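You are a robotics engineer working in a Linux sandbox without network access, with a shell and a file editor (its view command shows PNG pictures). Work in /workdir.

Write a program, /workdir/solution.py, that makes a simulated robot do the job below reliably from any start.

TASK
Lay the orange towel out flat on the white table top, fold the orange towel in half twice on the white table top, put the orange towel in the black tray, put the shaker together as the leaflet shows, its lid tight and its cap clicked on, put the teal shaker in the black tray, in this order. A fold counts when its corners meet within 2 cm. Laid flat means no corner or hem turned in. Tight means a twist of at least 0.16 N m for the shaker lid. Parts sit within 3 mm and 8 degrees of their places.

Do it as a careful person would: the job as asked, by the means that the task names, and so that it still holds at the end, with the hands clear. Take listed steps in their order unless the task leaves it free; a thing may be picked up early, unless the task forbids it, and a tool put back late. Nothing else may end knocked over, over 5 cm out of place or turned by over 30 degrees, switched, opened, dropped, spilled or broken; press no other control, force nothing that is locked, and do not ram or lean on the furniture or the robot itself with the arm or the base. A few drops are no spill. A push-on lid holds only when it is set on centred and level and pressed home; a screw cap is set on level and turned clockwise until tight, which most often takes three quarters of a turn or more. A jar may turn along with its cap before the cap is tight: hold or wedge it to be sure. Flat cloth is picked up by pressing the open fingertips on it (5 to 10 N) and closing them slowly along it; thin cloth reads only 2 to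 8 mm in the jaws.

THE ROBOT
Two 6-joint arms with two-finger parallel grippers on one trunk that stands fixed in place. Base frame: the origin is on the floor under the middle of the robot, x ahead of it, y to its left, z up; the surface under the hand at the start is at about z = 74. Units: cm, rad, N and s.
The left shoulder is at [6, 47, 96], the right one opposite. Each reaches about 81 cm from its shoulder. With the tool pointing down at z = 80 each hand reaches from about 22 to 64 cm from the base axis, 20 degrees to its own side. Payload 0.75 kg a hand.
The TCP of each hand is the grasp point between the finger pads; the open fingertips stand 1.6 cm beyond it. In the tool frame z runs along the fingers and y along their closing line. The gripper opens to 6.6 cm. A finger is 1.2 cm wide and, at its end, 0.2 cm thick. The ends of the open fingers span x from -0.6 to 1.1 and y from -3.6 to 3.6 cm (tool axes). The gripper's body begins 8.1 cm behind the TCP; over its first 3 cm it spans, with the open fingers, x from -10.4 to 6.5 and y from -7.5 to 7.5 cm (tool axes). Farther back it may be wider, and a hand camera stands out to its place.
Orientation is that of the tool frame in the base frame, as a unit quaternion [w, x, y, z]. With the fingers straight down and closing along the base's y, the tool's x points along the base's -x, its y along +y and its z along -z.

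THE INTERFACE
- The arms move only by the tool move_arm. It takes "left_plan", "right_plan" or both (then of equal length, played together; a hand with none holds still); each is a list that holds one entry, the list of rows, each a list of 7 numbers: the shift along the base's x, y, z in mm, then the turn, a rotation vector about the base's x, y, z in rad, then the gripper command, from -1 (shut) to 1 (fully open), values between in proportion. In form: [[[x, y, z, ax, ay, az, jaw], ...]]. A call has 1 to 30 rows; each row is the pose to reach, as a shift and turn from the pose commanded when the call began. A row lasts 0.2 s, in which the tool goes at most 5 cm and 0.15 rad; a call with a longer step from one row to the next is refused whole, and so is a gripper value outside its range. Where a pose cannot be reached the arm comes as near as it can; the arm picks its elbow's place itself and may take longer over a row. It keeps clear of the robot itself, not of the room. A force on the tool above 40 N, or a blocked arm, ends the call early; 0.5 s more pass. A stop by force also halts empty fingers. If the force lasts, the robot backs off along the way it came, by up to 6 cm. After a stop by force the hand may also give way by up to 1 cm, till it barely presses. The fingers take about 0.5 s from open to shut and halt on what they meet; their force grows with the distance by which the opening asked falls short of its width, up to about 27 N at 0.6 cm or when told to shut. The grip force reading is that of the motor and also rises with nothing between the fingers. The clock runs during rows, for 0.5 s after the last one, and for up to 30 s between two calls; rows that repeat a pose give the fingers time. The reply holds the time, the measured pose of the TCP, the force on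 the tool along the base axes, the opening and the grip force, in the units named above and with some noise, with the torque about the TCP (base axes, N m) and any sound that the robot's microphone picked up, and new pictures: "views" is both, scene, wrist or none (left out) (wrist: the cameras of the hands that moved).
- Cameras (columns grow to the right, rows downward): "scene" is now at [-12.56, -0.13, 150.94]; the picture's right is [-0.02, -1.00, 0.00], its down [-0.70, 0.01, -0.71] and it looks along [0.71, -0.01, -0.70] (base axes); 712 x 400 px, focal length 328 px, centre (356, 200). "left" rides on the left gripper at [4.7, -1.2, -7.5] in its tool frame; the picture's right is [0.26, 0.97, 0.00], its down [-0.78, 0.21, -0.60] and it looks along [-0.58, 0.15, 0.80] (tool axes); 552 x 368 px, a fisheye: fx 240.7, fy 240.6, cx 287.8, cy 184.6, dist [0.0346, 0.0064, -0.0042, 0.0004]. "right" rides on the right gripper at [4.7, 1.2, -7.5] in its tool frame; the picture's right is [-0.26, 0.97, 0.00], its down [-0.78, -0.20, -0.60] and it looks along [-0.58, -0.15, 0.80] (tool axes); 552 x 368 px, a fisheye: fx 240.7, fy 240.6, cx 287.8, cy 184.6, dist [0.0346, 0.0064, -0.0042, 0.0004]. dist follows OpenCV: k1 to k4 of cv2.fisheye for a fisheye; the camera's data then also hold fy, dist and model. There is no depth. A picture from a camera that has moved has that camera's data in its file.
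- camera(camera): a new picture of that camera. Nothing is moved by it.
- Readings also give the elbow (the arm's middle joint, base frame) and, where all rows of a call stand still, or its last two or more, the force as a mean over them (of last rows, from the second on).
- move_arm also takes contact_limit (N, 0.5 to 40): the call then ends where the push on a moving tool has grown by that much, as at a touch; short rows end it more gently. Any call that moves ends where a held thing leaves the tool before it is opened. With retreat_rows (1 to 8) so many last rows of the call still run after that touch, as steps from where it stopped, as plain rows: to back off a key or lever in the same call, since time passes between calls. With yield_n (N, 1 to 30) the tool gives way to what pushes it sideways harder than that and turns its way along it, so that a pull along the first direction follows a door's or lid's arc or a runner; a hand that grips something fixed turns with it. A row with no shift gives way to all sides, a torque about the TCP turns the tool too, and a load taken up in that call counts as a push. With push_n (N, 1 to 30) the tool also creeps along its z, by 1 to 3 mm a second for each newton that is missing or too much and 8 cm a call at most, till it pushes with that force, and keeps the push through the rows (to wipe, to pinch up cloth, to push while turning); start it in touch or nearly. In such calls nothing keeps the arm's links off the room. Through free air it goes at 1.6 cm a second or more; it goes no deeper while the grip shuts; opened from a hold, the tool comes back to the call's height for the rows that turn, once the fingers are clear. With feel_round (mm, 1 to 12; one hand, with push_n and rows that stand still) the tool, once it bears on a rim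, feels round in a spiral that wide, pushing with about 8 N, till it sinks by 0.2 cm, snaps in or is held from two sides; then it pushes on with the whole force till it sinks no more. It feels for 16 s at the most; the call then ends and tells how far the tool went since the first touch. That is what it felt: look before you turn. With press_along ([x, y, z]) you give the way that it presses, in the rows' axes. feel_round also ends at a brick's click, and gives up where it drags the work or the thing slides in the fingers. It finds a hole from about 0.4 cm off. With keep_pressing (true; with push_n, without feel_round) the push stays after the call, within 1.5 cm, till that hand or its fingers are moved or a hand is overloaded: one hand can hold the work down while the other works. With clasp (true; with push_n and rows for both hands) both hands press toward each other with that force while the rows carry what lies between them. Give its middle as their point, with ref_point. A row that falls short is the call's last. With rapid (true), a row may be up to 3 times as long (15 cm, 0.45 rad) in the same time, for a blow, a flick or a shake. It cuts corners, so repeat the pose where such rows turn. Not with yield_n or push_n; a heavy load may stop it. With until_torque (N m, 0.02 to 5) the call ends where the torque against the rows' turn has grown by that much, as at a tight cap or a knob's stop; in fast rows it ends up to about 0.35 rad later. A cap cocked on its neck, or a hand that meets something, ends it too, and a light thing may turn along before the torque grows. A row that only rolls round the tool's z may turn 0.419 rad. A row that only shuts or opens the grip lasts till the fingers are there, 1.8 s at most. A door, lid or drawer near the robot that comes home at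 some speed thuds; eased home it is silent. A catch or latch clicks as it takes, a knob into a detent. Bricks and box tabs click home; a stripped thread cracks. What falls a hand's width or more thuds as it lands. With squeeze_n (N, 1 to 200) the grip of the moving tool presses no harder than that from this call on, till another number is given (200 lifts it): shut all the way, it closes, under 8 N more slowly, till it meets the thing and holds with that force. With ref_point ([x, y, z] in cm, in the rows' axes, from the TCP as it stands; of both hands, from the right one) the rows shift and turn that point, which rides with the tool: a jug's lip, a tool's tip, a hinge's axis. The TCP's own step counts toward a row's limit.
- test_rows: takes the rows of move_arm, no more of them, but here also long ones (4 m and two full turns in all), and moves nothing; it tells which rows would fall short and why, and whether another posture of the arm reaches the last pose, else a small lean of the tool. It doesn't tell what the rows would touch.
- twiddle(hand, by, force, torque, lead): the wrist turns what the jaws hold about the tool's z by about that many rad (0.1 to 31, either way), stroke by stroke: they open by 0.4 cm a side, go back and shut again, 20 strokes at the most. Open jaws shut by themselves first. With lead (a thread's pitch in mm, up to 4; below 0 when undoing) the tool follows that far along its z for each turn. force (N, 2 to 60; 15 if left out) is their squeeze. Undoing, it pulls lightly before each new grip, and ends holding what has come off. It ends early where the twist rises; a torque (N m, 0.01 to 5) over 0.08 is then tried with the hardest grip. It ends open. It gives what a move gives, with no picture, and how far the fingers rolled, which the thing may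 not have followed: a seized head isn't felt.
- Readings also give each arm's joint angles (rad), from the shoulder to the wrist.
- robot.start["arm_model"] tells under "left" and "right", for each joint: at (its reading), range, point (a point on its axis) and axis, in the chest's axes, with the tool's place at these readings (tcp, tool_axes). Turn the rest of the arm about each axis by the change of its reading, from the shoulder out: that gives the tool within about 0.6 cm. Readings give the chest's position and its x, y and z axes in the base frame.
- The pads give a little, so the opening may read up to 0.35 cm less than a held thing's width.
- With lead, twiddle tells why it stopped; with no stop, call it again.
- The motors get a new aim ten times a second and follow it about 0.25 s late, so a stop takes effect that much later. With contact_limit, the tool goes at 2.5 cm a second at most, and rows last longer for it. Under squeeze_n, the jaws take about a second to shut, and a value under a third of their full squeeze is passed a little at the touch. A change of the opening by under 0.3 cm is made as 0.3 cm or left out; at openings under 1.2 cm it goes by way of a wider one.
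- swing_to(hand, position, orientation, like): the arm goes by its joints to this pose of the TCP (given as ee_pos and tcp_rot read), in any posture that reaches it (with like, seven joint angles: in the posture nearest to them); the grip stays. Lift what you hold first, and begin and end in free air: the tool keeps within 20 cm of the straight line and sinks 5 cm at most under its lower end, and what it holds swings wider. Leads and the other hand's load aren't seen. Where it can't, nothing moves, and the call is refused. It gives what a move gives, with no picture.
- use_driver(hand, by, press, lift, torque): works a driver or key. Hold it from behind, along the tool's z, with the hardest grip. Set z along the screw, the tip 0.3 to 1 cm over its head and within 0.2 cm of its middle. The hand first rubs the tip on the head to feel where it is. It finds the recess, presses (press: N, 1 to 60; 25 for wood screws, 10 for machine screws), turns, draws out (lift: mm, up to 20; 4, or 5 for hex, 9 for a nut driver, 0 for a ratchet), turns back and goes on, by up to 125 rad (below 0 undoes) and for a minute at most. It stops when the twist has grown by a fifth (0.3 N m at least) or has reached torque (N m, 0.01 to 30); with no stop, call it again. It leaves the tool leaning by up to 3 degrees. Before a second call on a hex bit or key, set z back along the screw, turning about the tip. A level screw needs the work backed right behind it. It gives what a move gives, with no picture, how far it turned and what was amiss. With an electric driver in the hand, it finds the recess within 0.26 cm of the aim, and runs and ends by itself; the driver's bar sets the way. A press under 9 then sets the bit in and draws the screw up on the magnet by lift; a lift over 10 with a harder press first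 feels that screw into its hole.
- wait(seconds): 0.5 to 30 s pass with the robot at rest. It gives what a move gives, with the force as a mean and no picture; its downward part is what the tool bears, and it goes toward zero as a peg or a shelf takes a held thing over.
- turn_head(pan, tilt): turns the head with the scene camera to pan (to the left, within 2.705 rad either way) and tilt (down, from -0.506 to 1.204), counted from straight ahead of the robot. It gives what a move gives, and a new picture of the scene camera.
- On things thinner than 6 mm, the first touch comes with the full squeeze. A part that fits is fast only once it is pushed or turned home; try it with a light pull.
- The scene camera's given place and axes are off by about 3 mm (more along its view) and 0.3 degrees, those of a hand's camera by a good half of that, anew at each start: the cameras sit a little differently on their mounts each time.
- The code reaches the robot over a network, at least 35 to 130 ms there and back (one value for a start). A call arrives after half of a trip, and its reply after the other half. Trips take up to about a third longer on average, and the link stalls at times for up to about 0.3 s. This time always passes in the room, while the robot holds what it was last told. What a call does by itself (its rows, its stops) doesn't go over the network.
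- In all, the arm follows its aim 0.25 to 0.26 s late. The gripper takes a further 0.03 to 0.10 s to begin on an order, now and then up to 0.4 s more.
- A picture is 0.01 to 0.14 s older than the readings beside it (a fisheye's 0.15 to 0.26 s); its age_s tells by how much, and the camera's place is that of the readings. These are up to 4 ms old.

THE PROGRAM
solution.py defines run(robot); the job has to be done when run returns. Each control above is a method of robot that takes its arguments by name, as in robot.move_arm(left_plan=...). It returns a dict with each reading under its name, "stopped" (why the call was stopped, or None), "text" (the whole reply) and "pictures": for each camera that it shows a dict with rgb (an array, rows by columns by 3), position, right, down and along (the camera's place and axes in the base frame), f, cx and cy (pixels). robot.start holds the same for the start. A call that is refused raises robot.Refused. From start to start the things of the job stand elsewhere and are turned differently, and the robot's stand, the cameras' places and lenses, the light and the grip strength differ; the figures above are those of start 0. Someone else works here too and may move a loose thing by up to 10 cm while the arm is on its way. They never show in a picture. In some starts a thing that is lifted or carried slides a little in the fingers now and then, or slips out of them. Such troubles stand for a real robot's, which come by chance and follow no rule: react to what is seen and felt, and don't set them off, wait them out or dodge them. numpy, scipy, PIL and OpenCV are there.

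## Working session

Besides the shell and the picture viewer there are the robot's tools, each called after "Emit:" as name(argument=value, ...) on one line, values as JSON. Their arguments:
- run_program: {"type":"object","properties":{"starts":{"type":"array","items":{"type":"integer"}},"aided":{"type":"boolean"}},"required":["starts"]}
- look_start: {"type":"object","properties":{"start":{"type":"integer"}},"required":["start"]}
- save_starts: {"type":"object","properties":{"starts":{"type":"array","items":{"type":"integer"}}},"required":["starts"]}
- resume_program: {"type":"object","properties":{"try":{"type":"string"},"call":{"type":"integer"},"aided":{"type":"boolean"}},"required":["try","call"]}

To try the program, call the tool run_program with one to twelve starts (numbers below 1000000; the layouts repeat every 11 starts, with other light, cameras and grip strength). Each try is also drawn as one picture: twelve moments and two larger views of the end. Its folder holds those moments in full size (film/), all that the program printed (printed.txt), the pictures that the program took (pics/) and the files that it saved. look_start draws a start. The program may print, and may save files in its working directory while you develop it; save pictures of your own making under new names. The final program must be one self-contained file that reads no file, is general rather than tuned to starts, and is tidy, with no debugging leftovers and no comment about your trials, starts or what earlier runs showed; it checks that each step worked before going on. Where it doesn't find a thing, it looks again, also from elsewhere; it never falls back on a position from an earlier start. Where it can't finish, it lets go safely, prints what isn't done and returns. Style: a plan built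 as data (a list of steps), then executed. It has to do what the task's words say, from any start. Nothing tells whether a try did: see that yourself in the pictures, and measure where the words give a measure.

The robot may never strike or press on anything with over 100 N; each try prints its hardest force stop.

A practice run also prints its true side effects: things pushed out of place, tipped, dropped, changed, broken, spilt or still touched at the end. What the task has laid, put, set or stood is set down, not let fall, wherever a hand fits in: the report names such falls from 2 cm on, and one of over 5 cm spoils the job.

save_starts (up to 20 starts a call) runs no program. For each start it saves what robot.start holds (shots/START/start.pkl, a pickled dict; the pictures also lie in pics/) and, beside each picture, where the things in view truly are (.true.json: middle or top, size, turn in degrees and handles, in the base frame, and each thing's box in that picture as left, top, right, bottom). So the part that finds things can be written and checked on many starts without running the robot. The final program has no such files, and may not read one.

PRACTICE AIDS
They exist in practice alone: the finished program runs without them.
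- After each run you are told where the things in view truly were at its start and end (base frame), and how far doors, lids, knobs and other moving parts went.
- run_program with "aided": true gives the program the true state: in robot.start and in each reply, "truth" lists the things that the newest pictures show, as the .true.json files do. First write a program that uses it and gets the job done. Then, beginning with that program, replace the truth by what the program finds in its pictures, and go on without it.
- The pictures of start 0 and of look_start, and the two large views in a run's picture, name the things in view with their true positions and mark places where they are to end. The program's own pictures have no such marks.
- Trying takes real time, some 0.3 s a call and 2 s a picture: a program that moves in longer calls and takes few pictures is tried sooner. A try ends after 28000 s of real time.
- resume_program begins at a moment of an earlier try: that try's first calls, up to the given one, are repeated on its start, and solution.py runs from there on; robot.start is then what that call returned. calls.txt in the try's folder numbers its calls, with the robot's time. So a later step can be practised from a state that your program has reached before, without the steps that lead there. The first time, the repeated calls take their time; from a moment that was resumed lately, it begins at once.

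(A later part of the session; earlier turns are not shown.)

```bash
cd /workdir && cat src/d_bench.py src/e_parts.py
```

```text
# ---------------------------------------------------------------- the bench

# (position, camera bearing, lean, bearing of the lean) from which the hands look the table over
OUTLOOKS = {
    "left": [((33, 30, 102), 0, 0, 0), ((42, 45, 98), -60, 10, -60), ((30, 38, 104), -20, 22, 0),
             ((50, 45, 100), -85, 12, -130), ((48, 24, 99), 20, 18, -40), ((30, 20, 98), 15, 15, 100),
             ((38, 14, 99), 55, 12, -45), ((42, 12, 100), -20, 30, -45)],
    "right": [((33, -28, 102), 20, 8, 20), ((45, -35, 98), 60, 20, 80), ((30, -35, 100), -40, 10, -10),
              ((48, -22, 97), 30, 20, 30), ((52, -15, 98), 85, 20, 40), ((40, -5, 98), 45, 30, 55),
              ((30, -8, 96), 20, 15, 100), ((38, -10, 95), 70, 10, 20)]}
TOWEL = (44.6, 29.4)
TRAY = (36.5, 24.0)       # its length and width, as the rim shows from the head
TRAY_FLOOR = 0.4
HIGH = 97.0               # at this height a hand passes over everything on the table
BODY = np.array([(x, y, z) for x in (-10.4, -6, -2, 2, 6.5) for y in (-7.5, -3.7, 0, 3.7, 7.5)
                 for z in (-8.1, -12.0, -17.0)])


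def hand_points(p, R, opening):
    fingers = [(PAD + x * half, side * (opening / 2 + y * depth), z)
               for z, half, depth in ((TIP, 0.6, 0.3), (0.0, 0.8, 0.9), (-2.0, 1.2, 1.9), (-5.0, 2.0, 3.6))
               for side in (-1, 1) for x in (-1, 1) for y in (0, 1)]
    return p + np.vstack([fingers, BODY]) @ R.T


class Bench:
    """What is known about the things on the table, and moves that keep clear of them."""

    def __init__(self, rig):
        self.rig = rig
        self.grid = Grid((15, 70), (-70, 50), 0.25)
        self.places = {}          # part: its foot, while it stands free on the table
        self.eye = None           # the bearing of the ring's eye there
        self.inset = None         # for each cell, how far it lies inside the white top
        self.near = None          # the x from which the towel is laid out
        self.tray = None          # its middle, and the bearing of its long axis

    # -- looking

    def park(self, *arms):
        routes = {}
        for arm in arms or [arm for arm in self.rig.arms if not arm.holding]:
            home = np.array([25.0, 55.0 * arm.sign, 104.0])
            if norm(arm.p - home) > 2:
                self.rise(arm)
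                if arm.q[4] < 0:
                    self.rig.swing(arm, arm.p, tool(arm.outward(arm.p), 35))
                routes[arm] = [(home, tool())]
        if routes and not self.rig.follow(routes, speed=20):
            self.rig.follow(routes, speed=10)

    def tour(self, arm, outlooks):
        shots = []
        for p, *orientation in outlooks:
            self.rig.move(arm, p, tool(*orientation), speed=18, hold=2)
            shots.append((arm, arm.q, self.rig.picture(arm.side)))
        self.park(arm)
        return shots

    def look_around(self):
        self.park()
        shots = self.tour(self.rig.left, [OUTLOOKS["left"][k] for k in (0, 4, 7, 5)])
        return [arm.view(picture, q) for arm, q, picture in shots] + [self.rig.scene()]

    def map_table(self, scene):
        labels = labelled(scene)
        white = largest(cv2.morphologyEx((self.grid.seen(scene, labels == WHITE) > 0.5).astype(np.uint8),
                                         cv2.MORPH_OPEN, disc(6)))
        top = cv2.fillConvexPoly(np.zeros(white.shape, np.uint8), cv2.convexHull(cv2.findNonZero(
            white.astype(np.uint8))), 1)
        top = cv2.erode(top, disc(3))         # the camera also sees the top's edges
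        self.inset = ndimage.distance_transform_edt(top) * self.grid.step
        self.near = self.grid.points[..., 0][self.inset > 0].min() + 4.0
        self.find_tray(scene)

    def find_tray(self, scene):
        grid = Grid((self.near - 3, 90), (-75, 50), 0.25)
        light = scene.rgb.max(2)
        white = np.percentile(self.grid.seen(scene, light)[self.inset > 0], 70)
        dark = (light < 0.5 * white) & (np.ptp(scene.rgb, axis=2) < 0.2 * white)
        dark = ndimage.binary_fill_holes(grid.seen(scene, dark, TABLE + 2.0) > 0.5)
        cells = largest(cv2.morphologyEx(dark.astype(np.uint8), cv2.MORPH_OPEN, disc(12)))
        if cells.sum() * grid.step ** 2 < 400:
            raise Trouble("the tray is not to be seen")
        a, b, c, _ = grid.place(cv2.boxPoints(cv2.minAreaRect(cv2.findNonZero(cells.astype(np.uint8)))))
        self.tray = ((a + c) / 2, wrap(bearing(max(b - a, c - b, key=norm)), 180))
        self.follow_tray(scene)

    def follow_tray(self, scene):
        """Fit the tray to the white round it, of which the arm may hide a part."""
        (middle, along), (length, width) = self.tray, TRAY
        grid = Grid.around(middle, 34, 0.5)
        white = grid.seen(scene, labelled(scene) == WHITE, TABLE + 2.0)
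        near = np.linalg.norm(grid.points - middle, axis=-1) < 12
        cells = Grid.around(np.zeros(2), 23, 0.5).points[1:, 1:]
        fits = []
        for angle in along + np.arange(-30, 31, 2):
            own = abs(cells @ turn(UP, angle))
            off = np.maximum(own[..., 0] - length / 2, own[..., 1] - width / 2)
            score = cv2.filter2D(white, -1, (abs(off - 1) < 1) - 2.0 * (off < -0.3))
            score = np.where(near, score - 2 * np.linalg.norm(grid.points - middle, axis=-1), -np.inf)
            best = np.unravel_index(np.argmax(score), score.shape)
            fits.append((score[best] - 0.5 * abs(angle - along), grid.points[best], angle))
        self.tray = max(fits, key=lambda f: f[0])[1:]

    def find_parts(self, views, parts):
        """Note where these parts stand; tell whether all were found."""
        for part in parts:
            self.places.pop(part, None)
            self.note(part, views, self.grid)
        return all(part in self.places for part in parts)

    def spot_again(self, part, view):
        """Where a view shows the part now, near where it was; None if it does not show it."""
        return self.note(part, [view], Grid.around(self.places[part], 13, 0.25))

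    def note(self, part, views, grid):
        foot = part.find(views, grid, self.at_hand(grid.points))
        if foot is not None:
            self.places[part] = foot
            if part is RING:
                self.eye = ring_eye(max(views, key=lambda view: part.clearness(view, foot)), foot)
        return foot

    # -- free room

    def inset_at(self, points):
        return self.grid.value(self.inset, points)

    def at_hand(self, points):
        """Whether these points lie on the bare table, within the left hand's reach."""
        reach = np.linalg.norm((points - self.rig.left.kin.shoulder)[..., :2], axis=-1)
        return (self.inset_at(points) > 0) & (self.off_tray(points) > -1) & (reach < 68)

    def off_tray(self, points):
        middle, along = self.tray
        return (abs((points - middle) @ turn(UP, along))[..., :2] - np.array(TRAY) / 2).max(-1)

    def tray_edge(self, depth):
        """How far left the tray reaches beside the near stretch of the table, so deep."""
        middle, along = self.tray
        shares = np.linspace(-0.5, 0.5, 70)
        points = (middle + shares[:, None, None] * TRAY[0] * heading(along)
                  + shares[:, None] * TRAY[1] * heading(along + 90))
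        return points[points[..., 0] < self.near + depth + 2][:, 1].max(initial=-99.0)

    def zone(self):
        """The near right corner of the stretch on which the towel is laid out."""
        return np.array([self.near, max(self.tray_edge(TOWEL[1]) + 3.0, -0.5 * TOWEL[0] - 3), TABLE])

    def off_zone(self, points):
        low = self.zone()
        return np.maximum(low - points, points - low - [TOWEL[1], TOWEL[0], 0.0])[..., :2].max(-1)

    def room(self, points, but=()):
        """How far each point is from the nearest part."""
        room = np.full(points.shape[:-1], 99.0)
        for part, foot in self.places.items():
            if part not in but:
                beside = np.linalg.norm((points - foot)[..., :2], axis=-1) - part.extent
                room = np.minimum(room, np.maximum(beside, points[..., 2] - foot[2] - part.height))
        return room

    def hand_room(self, p, R, opening, but=()):
        return self.room(hand_points(p, R, opening), but).min()

    # -- moving

    def rise(self, arm, height=HIGH, **options):
        """Straight up, leaning or drawing in as far as the arm's reach asks."""
        if arm.p[2] > height - 1:
            return True
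        inward = -heading(arm.outward(arm.p))
        for back in range(0, 30, 2):
            p = at(arm.p, height) + back * inward
            if arm.solve(p, arm.R, arm.q) is not None:
                break
        first = at(arm.p, min(arm.p[2] + 4, height))
        route = [(first, arm.R)] if arm.solve(first, arm.R, arm.q) is not None else []
        return (self.rig.follow({arm: route + [(p, arm.R)]}, **options)
                or self.rig.follow({arm: [(arm.p + [2.0, 0.0, 3.0], arm.R), (p, arm.R)]}, speed=8))

    def go(self, arm, p, R, opening=None):
        """Take the empty hand to a pose, over the top if the direct way is not clear."""
        poses = glide([arm.pose(), (p, R)], 20)
        if (min(self.hand_room(*pose, FULL_OPENING) for pose in poses) > 1.5
                and min(arm.p[2], p[2]) > TABLE + 7):
            return self.rig.move(arm, p, R, speed=16, opening=opening)
        self.rise(arm, speed=16)
        inward = -heading(arm.outward(p))
        above = next((q for q in (at(p, max(p[2], HIGH)) + back * inward for back in range(0, 30, 2))
                      if arm.reaches(q, R, 0.3)), p)
        return self.rig.follow({arm: [(above, R), (p, R)]}, speed=16, opening=opening)


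def calibrate(job):
    rig, bench = job.rig, job.bench
    rig.follow({arm: [((25, 55 * arm.sign, 104), tool())] for arm in rig.arms}, speed=18, opening=FULL_OPENING)
    scene = rig.call("turn_head", pan=0.0, tilt=0.8)["pictures"]["scene"]
    shots = [shot for arm in rig.arms for shot in bench.tour(arm, OUTLOOKS[arm.side])]
    calibration = Calibration(rig, shots, scene)
    calibration.fit((12, 6, 3, 1.5, 0.8, 0.8))
    views = calibration.views()
    bench.map_table(views[-1])
    bench.find_parts(views, PARTS)
    bare = bench.grid.seen(views[-1], labelled(views[-1]) == WHITE) > 0.5
    spots = bench.grid.points[ndimage.distance_transform_edt(bare & (bench.inset > 0)) * bench.grid.step > 4.5]
    for arm, wanted in ((rig.left, (33, 2)), (rig.right, (45, -18)), (rig.right, (32, -8))):
        for spot in sorted(spots[::7], key=lambda s: norm(s[:2] - wanted)):
            R = tool(arm.outward(spot))
            if bench.hand_room(at(spot, TABLE + 2), R, FULL_OPENING) > 2.5 and arm.reaches(spot, R):
                bench.go(arm, at(spot, TABLE + 5), R, opening=0)
                for z in TABLE + np.arange(2.8, -0.5, -0.7):
                    rig.move(arm, at(spot, z), R, speed=3, free=False)
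                    if arm.p[2] > z + 0.45:
                        calibration.touches.append((arm, arm.q))
                        break
                rig.move(arm, at(spot, TABLE + 8), R, opening=FULL_OPENING)
                break
        if arm is rig.left:
            bench.park(arm)
    bench.park()
    agreeing = calibration.fit((0.8, 0.8))
    if min(agreeing.values()) < 20:
        raise Trouble("the cameras do not agree")
    views = calibration.views()
    bench.map_table(views[-1])
    bench.find_parts(views, PARTS)


# ---------------------------------------------------------------- picking and placing parts

def grip_pose(part, foot, R):
    """Where the TCP is when the fingertips hold the part standing at `foot`."""
    across = 0.0 if part is LID else PAD          # the lid is to turn about the tool's own axis
    middle = foot + (part.tips + 0.4) * UP - R @ [across, 0.0, TIP - 0.4]
    return middle + max(0.0, foot[2] + part.tips - lowest_tip(middle, R, 0.0)) * UP


def gape(part):
    return min(part.width + (1.6 if part is STRAINER else 2.4), FULL_OPENING)


def grip_axes(bench, part, foot):
    """The most upright tool that reaches the part and leaves the hand room, or None."""
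    arm = bench.rig.left
    outward = arm.outward(foot)
    yaws = outward + np.arange(-80, 81, 10)
    if part is RING:              # the fingers close on it clear of its eye
        yaws = bench.eye + np.r_[np.arange(-40, 41, 10), np.arange(140, 221, 10)]
    options = []
    for lean in range(0, 34, 3):
        for yaw in yaws:
            R = tool(yaw, lean, outward)
            p = grip_pose(part, foot, R)
            if abs(wrap(yaw - outward)) < (100 if lean == 0 or part is RING else 25) and all(
                    arm.reaches(p + up * UP, R, 0.6) for up in (0, 6)):
                room = min(bench.hand_room(p + up * UP, R, FULL_OPENING, but=(part,)) for up in (0, 4))
                if room > 0.7:
                    options.append((min(room, 2.0) - 0.004 * abs(wrap(yaw - outward)), R))
        if options:
            return max(options, key=lambda option: option[0])[1]
    return None


def holds(arm, part):
    return part.width - 0.7 < arm.opening < part.width + 0.4


def approach(bench, part):
    """Bring the open hand just over the part, following it if it has moved; give the grip pose."""
    rig, arm = bench.rig, bench.rig.left
    foot, stage, R = bench.places[part], 0, None
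    for _ in range(8):
        if stage < 2:
            R = grip_axes(bench, part, foot)
        if R is None:
            raise Trouble(f"the hand cannot get at the {part.name}")
        p = grip_pose(part, foot, R)
        over = (part.height - part.tips + (3.5 if stage == 0 else 0.7)) * UP
        if stage == 0:
            bench.go(arm, p + over, R, opening=FULL_OPENING)
        else:
            rig.settle(arm, p + over, R, within=0.15)
        seen = bench.spot_again(part, rig.look(arm))
        if seen is None:
            return None
        shift, foot = norm(seen - foot), seen
        if stage and shift < 0.5:
            return grip_pose(part, foot, R), R
        stage = 0 if shift > 2.0 else stage + 1
    return None


def pick(job, part):
    """Take a part off the table with the left hand and lift it a little."""
    rig, bench, arm = job.rig, job.bench, job.rig.left
    for _ in range(5):
        find_loose(job)
        if part not in bench.places:
            raise Trouble(f"the {part.name} is not to be found")
        pose = approach(bench, part)
        if pose is None:
            del bench.places[part]
            continue
        p, R = pose
        rig.move(arm, at(p, arm.p[2]), R, opening=gape(part))
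        if rig.sink(arm, p, R):
            rig.grip([arm], 0.0, rows=3, squeeze_n=200)
            held = arm.R.T @ (bench.places[part] - arm.p), arm.R.T
            if holds(arm, part) and rig.move(arm, arm.p + 1.5 * UP, speed=5) and holds(arm, part):
                del bench.places[part]
                job.held = (part, *held)
                return
        rig.grip([arm], FULL_OPENING, rows=3)
        rig.move(arm, p + (part.height - part.tips + 4) * UP, R)
    raise Trouble(f"the {part.name} could not be picked up")


def carry(job, p, R, speed=10.0):
    """Take the held part to a pose of the hand, no higher than the things in between ask."""
    rig, bench, arm = job.rig, job.bench, job.rig.left
    part, foot, axes = job.held
    rim = foot + part.extent * Part.CIRCLE[::4] @ axes.T
    for height in np.arange(max(arm.p[2], p[2]), 112, 1.0):
        ends = [(at(arm.p, height), arm.R), (at(p, height), R)]
        if all(min(bench.hand_room(*pose, part.width), bench.room(pose[0] + rim @ pose[1].T).min()) > 0.9
               for pose in glide(ends, 30)[1:-2]):
            break
    if not rig.follow({arm: ends + [(p, R)]}, speed=speed) or not holds(arm, part):
        raise Trouble(f"the {part.name} slipped from the fingers")


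def put_down(job, spot, R):
    """Stand the held part on the table."""
    rig, bench, arm = job.rig, job.bench, job.rig.left
    part, foot, _ = job.held
    p = spot - R @ foot
    carry(job, p + 1.5 * UP, R)
    rig.move(arm, p - 0.25 * UP, R, speed=2, free=False)
    rig.grip([arm], gape(part), rows=4)
    job.held = None
    bench.places[part] = spot
    rig.move(arm, p + (part.height - part.tips + 1.0) * UP, R, speed=5)
    rig.move(arm, arm.p + 2.5 * UP, R, opening=FULL_OPENING)
    if bench.spot_again(part, rig.look(arm)) is None:
        del bench.places[part]


def turned_for(job, spot, wanted=0.0):
    """The held part's tool, turned about the upright so as to reach the spot with room, or None.

    It turns by `wanted` if it can.
    """
    bench, arm = job.bench, job.rig.left
    part, foot, _ = job.held
    swing = wrap(arm.outward(spot) - arm.outward(arm.p))
    options = []
    for extra in range(-90, 91, 15):
        R = turn(UP, swing + extra) @ arm.R
        p = spot - R @ foot
        if -R[:, 0] @ heading(arm.outward(spot)) > -0.5 and all(arm.reaches(p + up * UP, R, 0.3) for up in (0, 7)):
            options.append((min(bench.hand_room(p, R, FULL_OPENING), 2.0) - 0.004 * abs(swing + extra - wanted), R))
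    return max(options, key=lambda option: option[0], default=(0, None))[1]


def parking(bench, part, leaving=()):
    """Free spots beside the towel's stretch, the best first: the bottle's far out, the others' clear of the bottle."""
    points = bench.grid.points[bench.inset > part.extent + 1.2]
    reach = np.linalg.norm((points - bench.rig.left.kin.shoulder)[..., :2], axis=-1)
    room = bench.room(points, but=(part, *leaving)) - part.extent
    beside = bench.off_zone(points) - part.extent
    cost = 30 * np.maximum(3.0 - beside, 0) + 60 * np.maximum(1.0 - room, 0)
    if part is BOTTLE:
        cost += 3 * np.maximum(9.0 - beside, 0) + np.maximum(2.5 - room, 0) ** 2 - 0.1 * points[:, 0]
        cost += 1000 * (reach > 57.0)
    else:
        cost += np.maximum(4.0 - room, 0) ** 2 + 0.3 * np.maximum(6.0 - beside, 0) + 0.08 * abs(points[:, 0] - 31)
        cost += 1000 * (reach > 55.0) + np.maximum(reach + part.extent - 50.0, 0)
        if BOTTLE in bench.places:
            cost += 10 * np.maximum(12.5 - np.linalg.norm(points - bench.places[BOTTLE], axis=-1), 0)
        if BOTTLE in in_the_way(bench, PARTS):
            kept = parking(bench, BOTTLE, in_the_way(bench, PARTS))[0]
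            cost += 20 * np.maximum(part.extent + BOTTLE.radius + 1.5 - np.linalg.norm(points - kept, axis=-1), 0)
    return points[np.argsort(cost)]


def in_the_way(bench, parts, share=1.0):
    """Those of the parts that lack this share of the distance which they are to keep from the towel's stretch."""
    return [part for part, foot in bench.places.items()
            if part in parts and bench.off_zone(foot) < part.radius + share * (7.0 if part is BOTTLE else 2.3)]


def find_loose(job):
    """Look around until all loose parts are found."""
    for _ in range(3):
        missing = [part for part in job.loose() if part not in job.bench.places]
        if missing:
            job.bench.find_parts(job.bench.look_around(), missing)


def make_room(job, parts=PARTS):
    """Stand these parts clear of the stretch that the towel needs, the bottle as late as may be."""
    bench, parts = job.bench, list(parts)
    find_loose(job)
    while in_the_way(bench, parts):
        part = min(in_the_way(bench, parts),
                   key=lambda p: (grip_axes(bench, p, bench.places[p]) is None, p is BOTTLE, -p.extent))
        parts.remove(part)
        pick(job, part)
        set_aside(job)
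        find_loose(job)


def set_aside(job):
    for spot in parking(job.bench, job.held[0])[:3000:25]:
        R = turned_for(job, spot)
        if R is not None:
            return put_down(job, spot, R)
    raise Trouble(f"there is no place for the {job.held[0].name}")
```

```bash
cd /workdir && ls runs/050_start31 runs/050_start31/film; grep -n -i "side\|tipp\|bottle" runs/050_start31/*.txt | cut -c1-220 | head -30; sed -n 1,40p runs/050_start31/log.txt | cut -c1-200; cat dev/harness.py dev/common.py
```

```text
runs/050_start31:
calls.txt
ck_fold_crosswise.pkl
ck_fold_lengthwise.pkl
ck_make_room.pkl
ck_spread.pkl
film
film.png
log.txt
pics
printed.txt
solution.py
trace.txt
v

runs/050_start31/film:
00_0s.png
01_131s.png
02_390s.png
03_507s.png
04_615s.png
05_658s.png
06_713s.png
07_761s.png
08_801s.png
09_811s.png
10_816s.png
11_833s.png
VARIANT 1.8 4.6 2.4 across
trouble: the ball could not be picked up
>> make_room c194 shaker [49.1 28.1] z73.0 y-35 t90 L [53.99 34.37 93.  ] 6.58 R [ 25.13 -55.41 103.83] F [4.8, -0.9, -1.9]
CHECK make_room True c194 t347
== checkpoint make_room call 194 t 346.9 real 407
done: clear a stretch of the table
LEFT []
   box ([[58.1, 25.6], [81.3, 23.4], [67.5, -1.2], [56.3, -2.6]], array([23.32, 28.18, 11.29, 28.3 ]))
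PINCH [('r', 1, [57.5, -1.2], 0.0, 32, np.float64(5.5), 0.72)]
>> pinch_up c205 [[65.9, 21.6, 74.3], [59.9, 7.1, 74.3], [55.8, -2.2, 76.1], [68.5, 22.0, 78.6]] 0.21 82.6 open 6.58 0.72
trail -> ([43.4, 11.6], -80, 2.0)
>> trail c213 [[44.3, 11.3, 74.3], [40.9, -19.9, 79.1], [46.1, -16.8, 107.3], [44.0, -12.0, 74.3]] 0.29 107.3 open 6.58 0.41
PINCH [('l', 1, [43.1, 9.6], 0.0, 0, np.float64(5.5), 0.38)]
>> pinch_up c221 [[42.8, 10.1, 76.4], [40.6, -20.0, 79.3], [46.3, -16.8, 107.4], [44.1, -12.3, 74.3]] 0.27 107.4 open 0.38 0.41
stretch -> 51.91994845334297
>> stretch c236 [[46.6, 23.6, 105.5], [46.5, -8.8, 88.4], [46.7, -29.3, 107.8], [46.9, 6.2, 86.2]] 0.16 108.4 open 0.38 0.36
   tips [ 56.32 -21.64  76.63] lean 0
>> before_open c243 [[49.0, 23.6, 87.8], [40.9, -7.3, 74.8], [56.3, -21.9, 79.0], [38.5, 8.8, 74.5]] 0.33 90.6 open 0.36 0.36
>> opened c245 [[49.0, 23.7, 87.8], [40.8, -5.6, 74.8], [57.7, -21.5, 74.3], [37.6, 10.3, 74.5]] 0.34 90.6 open 0.36 4.56
lay_tips -> {'right': ([41.1, -5.9], 19, 0.61)}
>> lay_tips c250 [[49.1, 23.7, 87.8], [40.8, -5.6, 74.8], [57.7, -21.5, 74.3], [37.6, 10.3, 74.5]] 0.34 90.6 open 0.36 4.56
PINCH [('r', 1, [42.7, -5.2], 0.0, 0, np.float64(5.5), 0.38)]
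>> pinch_up c258 [[49.2, 23.8, 87.7], [41.4, -5.7, 77.3], [57.7, -21.5, 74.3], [37.6, 10.3, 74.5]] 0.33 90.5 open 0.36 0.38
stretch -> 36.32264861607677
>> stretch c265 [[46.5, 15.6, 105.8], [45.6, -22.4, 106.7], [46.8, -23.0, 77.7], [45.5, 19.7, 81.4]] 0.11 108.6 open 0.38 0.26
   tips [33.02 15.26 75.14] [ 33.25 -21.42  75.36] lean 0 1
>> before_open c270 [[32.9, 15.4, 75.3], [32.0, -22.7, 76.7], [59.2, -24.4, 74.3], [58.1, 20.1, 74.3]] 0.84 78.1 open 0.38 0.26
>> opened c272 [[33.3, 18.0, 74.4], [32.5, -21.5, 78.4], [59.2, -24.4, 74.3], [58.1, 20.1, 74.3]] 0.92 78.4 open 4.56 4.56
   box None
>> spread c278 [[29.9, 18.6, 74.3], [29.9, -22.3, 74.5], [59.2, -24.4, 74.3], [58.1, 20.1, 74.3]] 0.95 76.5 open 4.56 4.56
CHECK spread False c278 t527 open 0.95
PINCH [('l', 1, [56.3, 18.2], 8.0, 21, 3.6, 0.36), ('r', 1, [57.0, -23.1], 8.0, 11, 3.6, 0.24)]
>> pinch_up c290 [[32.1, 21.2, 74.3], [30.4, -23.0, 74.3], [57.6, -23.9, 76.8], [56.8, 19.7, 76.5]] 0.93 77.8 open 0.36 0.24
stretch -> 42.502865401968684
>> stretch c297 [[44.7, 21.8, 80.1], [46.4, -22.6, 77.2], [46.8, -25.2, 106.1], [46.6, 20.0, 105.9]] 0.09 106.6 open 0.36 0.24
   tips [32.31 18.06 74.9 ] [ 31.05 -24.75  74.98] lean 26 25
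>> before_open c302 [[58.2, 20.0, 74.6], [59.1, -24.7, 74.5], [30.8, -26.1, 75.8], [32.3, 19.4, 75.1]] 0.95 76.1 open 0.38 0.24
>> opened c304 [[58.2, 20.0, 74.6], [58.9, -24.6, 74.4], [29.2, -23.5, 74.7], [30.2, 19.8, 75.7]] 1.0 75.7 open 4.39 4.49
   [305] move_arm: left hand out of reach, approached as far as the arm can: row 4 (row 4: the arm would meet the robot's body; short by 0.7 cm and 0.0 rad)
   [306] move_arm: left hand out of reach, approached as far as the arm can: row 1 (row 1: the arm would meet the robot's body; short by 1.0 cm and 0.0 rad)


# ================= development harness =================
import pickle, os, time, traceback
np.set_printoptions(precision=2, suppress=True, linewidth=170)
import builtins
LOG=open('log.txt','w',buffering=1) if os.path.basename(os.getcwd())!='workdir' else None
def print(*a,**k): builtins.print(*a,file=LOG,**k)
class Spy:
    def __init__(s, robot, n=0): s.robot = robot; s.Refused = robot.Refused; s.start = robot.start; s.n = n; s.truth = {}; s.note(robot.start)
    def note(s, r):
        for t in r.get('truth', []): s.truth[t['name']] = t
    def __getattr__(s, name):
        if name.startswith('__'): raise AttributeError(name)
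        def f(**k):
            s.n += 1
            r = getattr(s.robot, name)(**k); s.note(r)
            if r.get('stopped'): print('   [%d] %s STOPPED: %s' % (s.n, name, r['stopped']))
            known = ('time', 'left_', 'right_', 'chest', 'head', 'left joints', 'right joints', 'taken', 'stopped', 'stops so far')
            extra = [l for l in r['text'].split('\n') if not l.startswith(known)]
            if extra: print('   [%d] %s: %s' % (s.n, name, ' | '.join(extra)[:500]))
            return r
        return f
def checkpoint(obj, rig, name):
    spy = rig.robot; rig.robot = None; reply = rig.reply; rig.reply = None
    with open('ck_%s.pkl' % name, 'wb') as f: Pk(f).dump((obj, spy.n))
    rig.robot = spy; rig.reply = reply
    print('== checkpoint', name, 'call', spy.n, 't', reply.get('time'), 'real %.0f' % (time.time() - T0))
class Pk(pickle.Pickler):
    def persistent_id(s, o):
        if isinstance(o, Part): return o.name.upper()
        return o.__name__ if (isinstance(o, type) or callable(o)) and globals().get(getattr(o, '__name__', '')) is o and getattr(o, '__module__', '') == __name__ else None
class Unp(pickle.Unpickler):
    def persistent_load(s, n): return globals()[n]
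def restore(path): return Unp(open('/workdir/runs/' + path, 'rb')).load()
SHOT = [0]
def keep(view, name, **extra):
    SHOT[0] += 1; os.makedirs('v', exist_ok=True); base = 'v/%03d_%s' % (SHOT[0], name)
    cv2.imwrite(base + '.png', view.rgb[:, :, ::-1])
    pickle.dump(dict(picture={k: v for k, v in view.picture.items()}, p=view.p, R=view.R, hand=view.hand, **extra), open(base + '.pkl', 'wb'))
    return view
T0 = time.time()
NAMES={'teal shaker':BOTTLE,'whisk ball':BALL,'carry ring':RING,'yellow strainer':STRAINER,'shaker lid':LID,'spout cap':CAP}
def true_foot(t):
    c=at(t['centre'],t['foot_top_z'][0])
    return c-1.2*heading(t['yaw']) if t['name']=='carry ring' else c
def report(job):
    T=job.rig.robot.truth
    for n,part in NAMES.items():
        f=job.bench.places.get(part)
        print('   ',part.name,f,'score %.2f'%getattr(part,'score',-1),'err',None if f is None or n not in T else (f-true_foot(T[n]))[:2],'tilt',T.get(n,{}).get('tilt'))
    print('    tray',job.bench.tray,T.get('black tray'))
def resume(robot, path):
    job,n=restore(path); job.rig.robot=Spy(robot,n); job.rig.reply=robot.start; return job
def mark(job,name): checkpoint(job,job.rig,name)
_look=Rig.look; _scene=Rig.scene
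def look(s,arm): return keep(_look(s,arm),'%s_c%d'%(arm.side,s.robot.n))
def scene(s,picture=None): return _scene(s,picture) if picture is not None else keep(_scene(s),'scene_c%d'%s.robot.n)
Rig.look=look; Rig.scene=scene
def resume_auto(robot, name='spread'):
    """Load the checkpoint of the try whose calls.txt has this time."""
    import glob
    t='%.1f s'%robot.start['time']; found=[]
    for path in sorted(glob.glob('/workdir/runs/*/ck_%s.pkl'%name)):
        d=os.path.dirname(path)
        if not os.path.exists(d+'/calls.txt'): continue
        ns=[int(l.split()[0]) for l in open(d+'/calls.txt') if ' %s '%t in l]
        if not ns: continue
        try: job,n=Unp(open(path,'rb')).load()
        except Exception: continue
        found.append((sum(norm(a.q-np.array(robot.start[a.side+'_joint angles'])[a.kin.used]) for a in job.rig.arms),path,ns[-1],n,job))
    miss,path,n1,n,job=min(found,key=lambda f:f[:2])
    job.rig.robot=Spy(robot,n1); job.rig.reply=robot.start; print('resumed',path,n1,n,miss)
    if miss>1e-3:
        for arm in job.rig.arms: arm.read(robot.start); arm.loosen()
    return job
FILM=[0]
_call=Rig.call
def call(s,name,**k):
    r=_call(s,name,**k); n=s.robot.n
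    TR.write('%d %s t%.1f '%(n,name,r['time'])+' '.join('%s tips %s z %s o %.2f F %s'%(a.side[0],a.tips,a.R[:,2],a.opening,r[a.side+'_ft_force']) for a in s.arms)+'\n')
    if FILM[0] and name in('move_arm','twiddle'):
        for a in s.arms:
            if a.side+'_plan' in k or k.get('hand')==a.side: keep(_look(s,a),'film_%s_c%d'%(a.side,n))
        keep(_scene(s),'film_scene_c%d'%n)
        for w in FILM[1:]:
            t=s.robot.truth.get(w,{}); print('   film c%d'%n,w,t.get('own_corners') or {k:t.get(k) for k in('centre','yaw','tilt')},t.get('top_z',''),' '.join('%s %s o%.2f'%(a.side[0],a.tips,a.opening) for a in s.arms))
    return r
Rig.call=call
TR=open('trace.txt','w',buffering=1) if LOG else None
def show(r):
    if isinstance(r,dict): return {a.side:show(c) for a,c in r.items()}
    return r if np.isscalar(r) or r is None else (r.point[:2].round(1).tolist(),round(bearing(r.inward)),float(round(r.flaw,2)))
def tw(job, tag):
    rig=job.rig; v=_scene(rig); t = rig.robot.truth['orange towel']; keep(v, tag + '_scene', truth=t); c=np.array(t['own_corners'])
    print('>>',tag, 'c%d'%rig.robot.n, t['own_corners'], t['lies_open'], t['top_z'], 'open', rig.left.opening, rig.right.opening); return c
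def traced(name):
    f=globals()[name]
    def g(job,*a,**k):
        r=f(job,*a,**k); print(name,'->',show(r)); tw(job,name); return r
    globals()[name]=g
for n in ('trail','stretch','lay_tips'): traced(n)
_pu=pinch_up
def pinch_up(job,pinches):
    _pu(job,pinches); print('PINCH',[(a.side[0],p.layers,p.spot[:2].round(1).tolist(),float(p.rolls[1]),int(np.degrees(np.arccos(-p.R[2,2]))),round(p.opening,1),a.opening) for a,p in pinches.items()]); tw(job,'pinch_up')
def gaps(job):
    c=np.array(job.rig.robot.truth['orange towel']['own_corners'])[:,:2]
    return np.sort([norm(a-b) for a,b in itertools.combinations(c,2)])
_me=measures
def measures(b,*a):
    print('   box',None if b is None else (b[:,:2].round(1).tolist(),sides(b))); return _me(b,*a)
_ex=Flap.excess
def excess(s,b,v):
    e=_ex(s,b,v); t=s.arm.tips
    print('     K',s.arm.side[0],s.corner[:2],'radius %.2f excess %.2f'%(s.radius,-9 if e is None else e),'tips',t,b.rig.robot.truth.get('orange towel',{}).get('own_corners')); return e
Flap.excess=excess
_oc=open_on_cloth
def open_on_cloth(job,*a,**k): print('   tips',*[x.tips for x in a[0]],'lean',*[int(np.degrees(np.arccos(-x.R[2,2]))) for x in a[0]]); tw(job,'before_open'); _oc(job,*a,**k); tw(job,'opened')
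LOOSE=[]
def logged(step):
    name=getattr(step.do,'__name__',None) or step.do.keywords['part'].name
    def check(job):
        ok=step.check(job); tw(job,name) if name in('spread','fold_lengthwise','fold_crosswise','stow_towel') else T(job,name,name)
        line='CHECK %s %s c%d t%.0f'%(name,ok,job.rig.robot.n,job.rig.reply.get('time',0))
        if name in('fold_lengthwise','fold_crosswise','stow_towel'): line+=' gaps %s'%gaps(job)[:2 if name=='fold_lengthwise' else 6]
        if name=='spread': line+=' open %s'%job.rig.robot.truth['orange towel']['lies_open']
        print(line)
        if ok or name in LOOSE: mark(job,name)
        return ok or name in LOOSE
    return step._replace(check=check)
def steps(job,first=0,last=99):
    print('LEFT',[s.name for s in execute(job,[logged(s) for s in PLAN[:last+1]],first)])
def variant(robot,n): return int(round(100*robot.start['left_ee_pos'][0]))%n
def run(robot):
    try: main(robot)
    except Exception: print(traceback.format_exc()); builtins.print(traceback.format_exc().splitlines()[-1])
def T(job,tag,*names):
    keep(_scene(job.rig),tag+'_scene'); t=job.rig.robot.truth
    print('>>',tag,'c%d'%job.rig.robot.n,' | '.join('%s %s z%s y%d t%d'%(n.split()[-1],true_foot(t[n])[:2],t[n]['foot_top_z'][0],t[n]['yaw'],t[n]['tilt']) for n in NAMES if n in t and (NAMES[n].name in names or NAMES[n] is BOTTLE)),'L',job.rig.left.tips,job.rig.left.opening,'R',job.rig.right.p,'F',job.rig.reply['left_ft_force'])
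```

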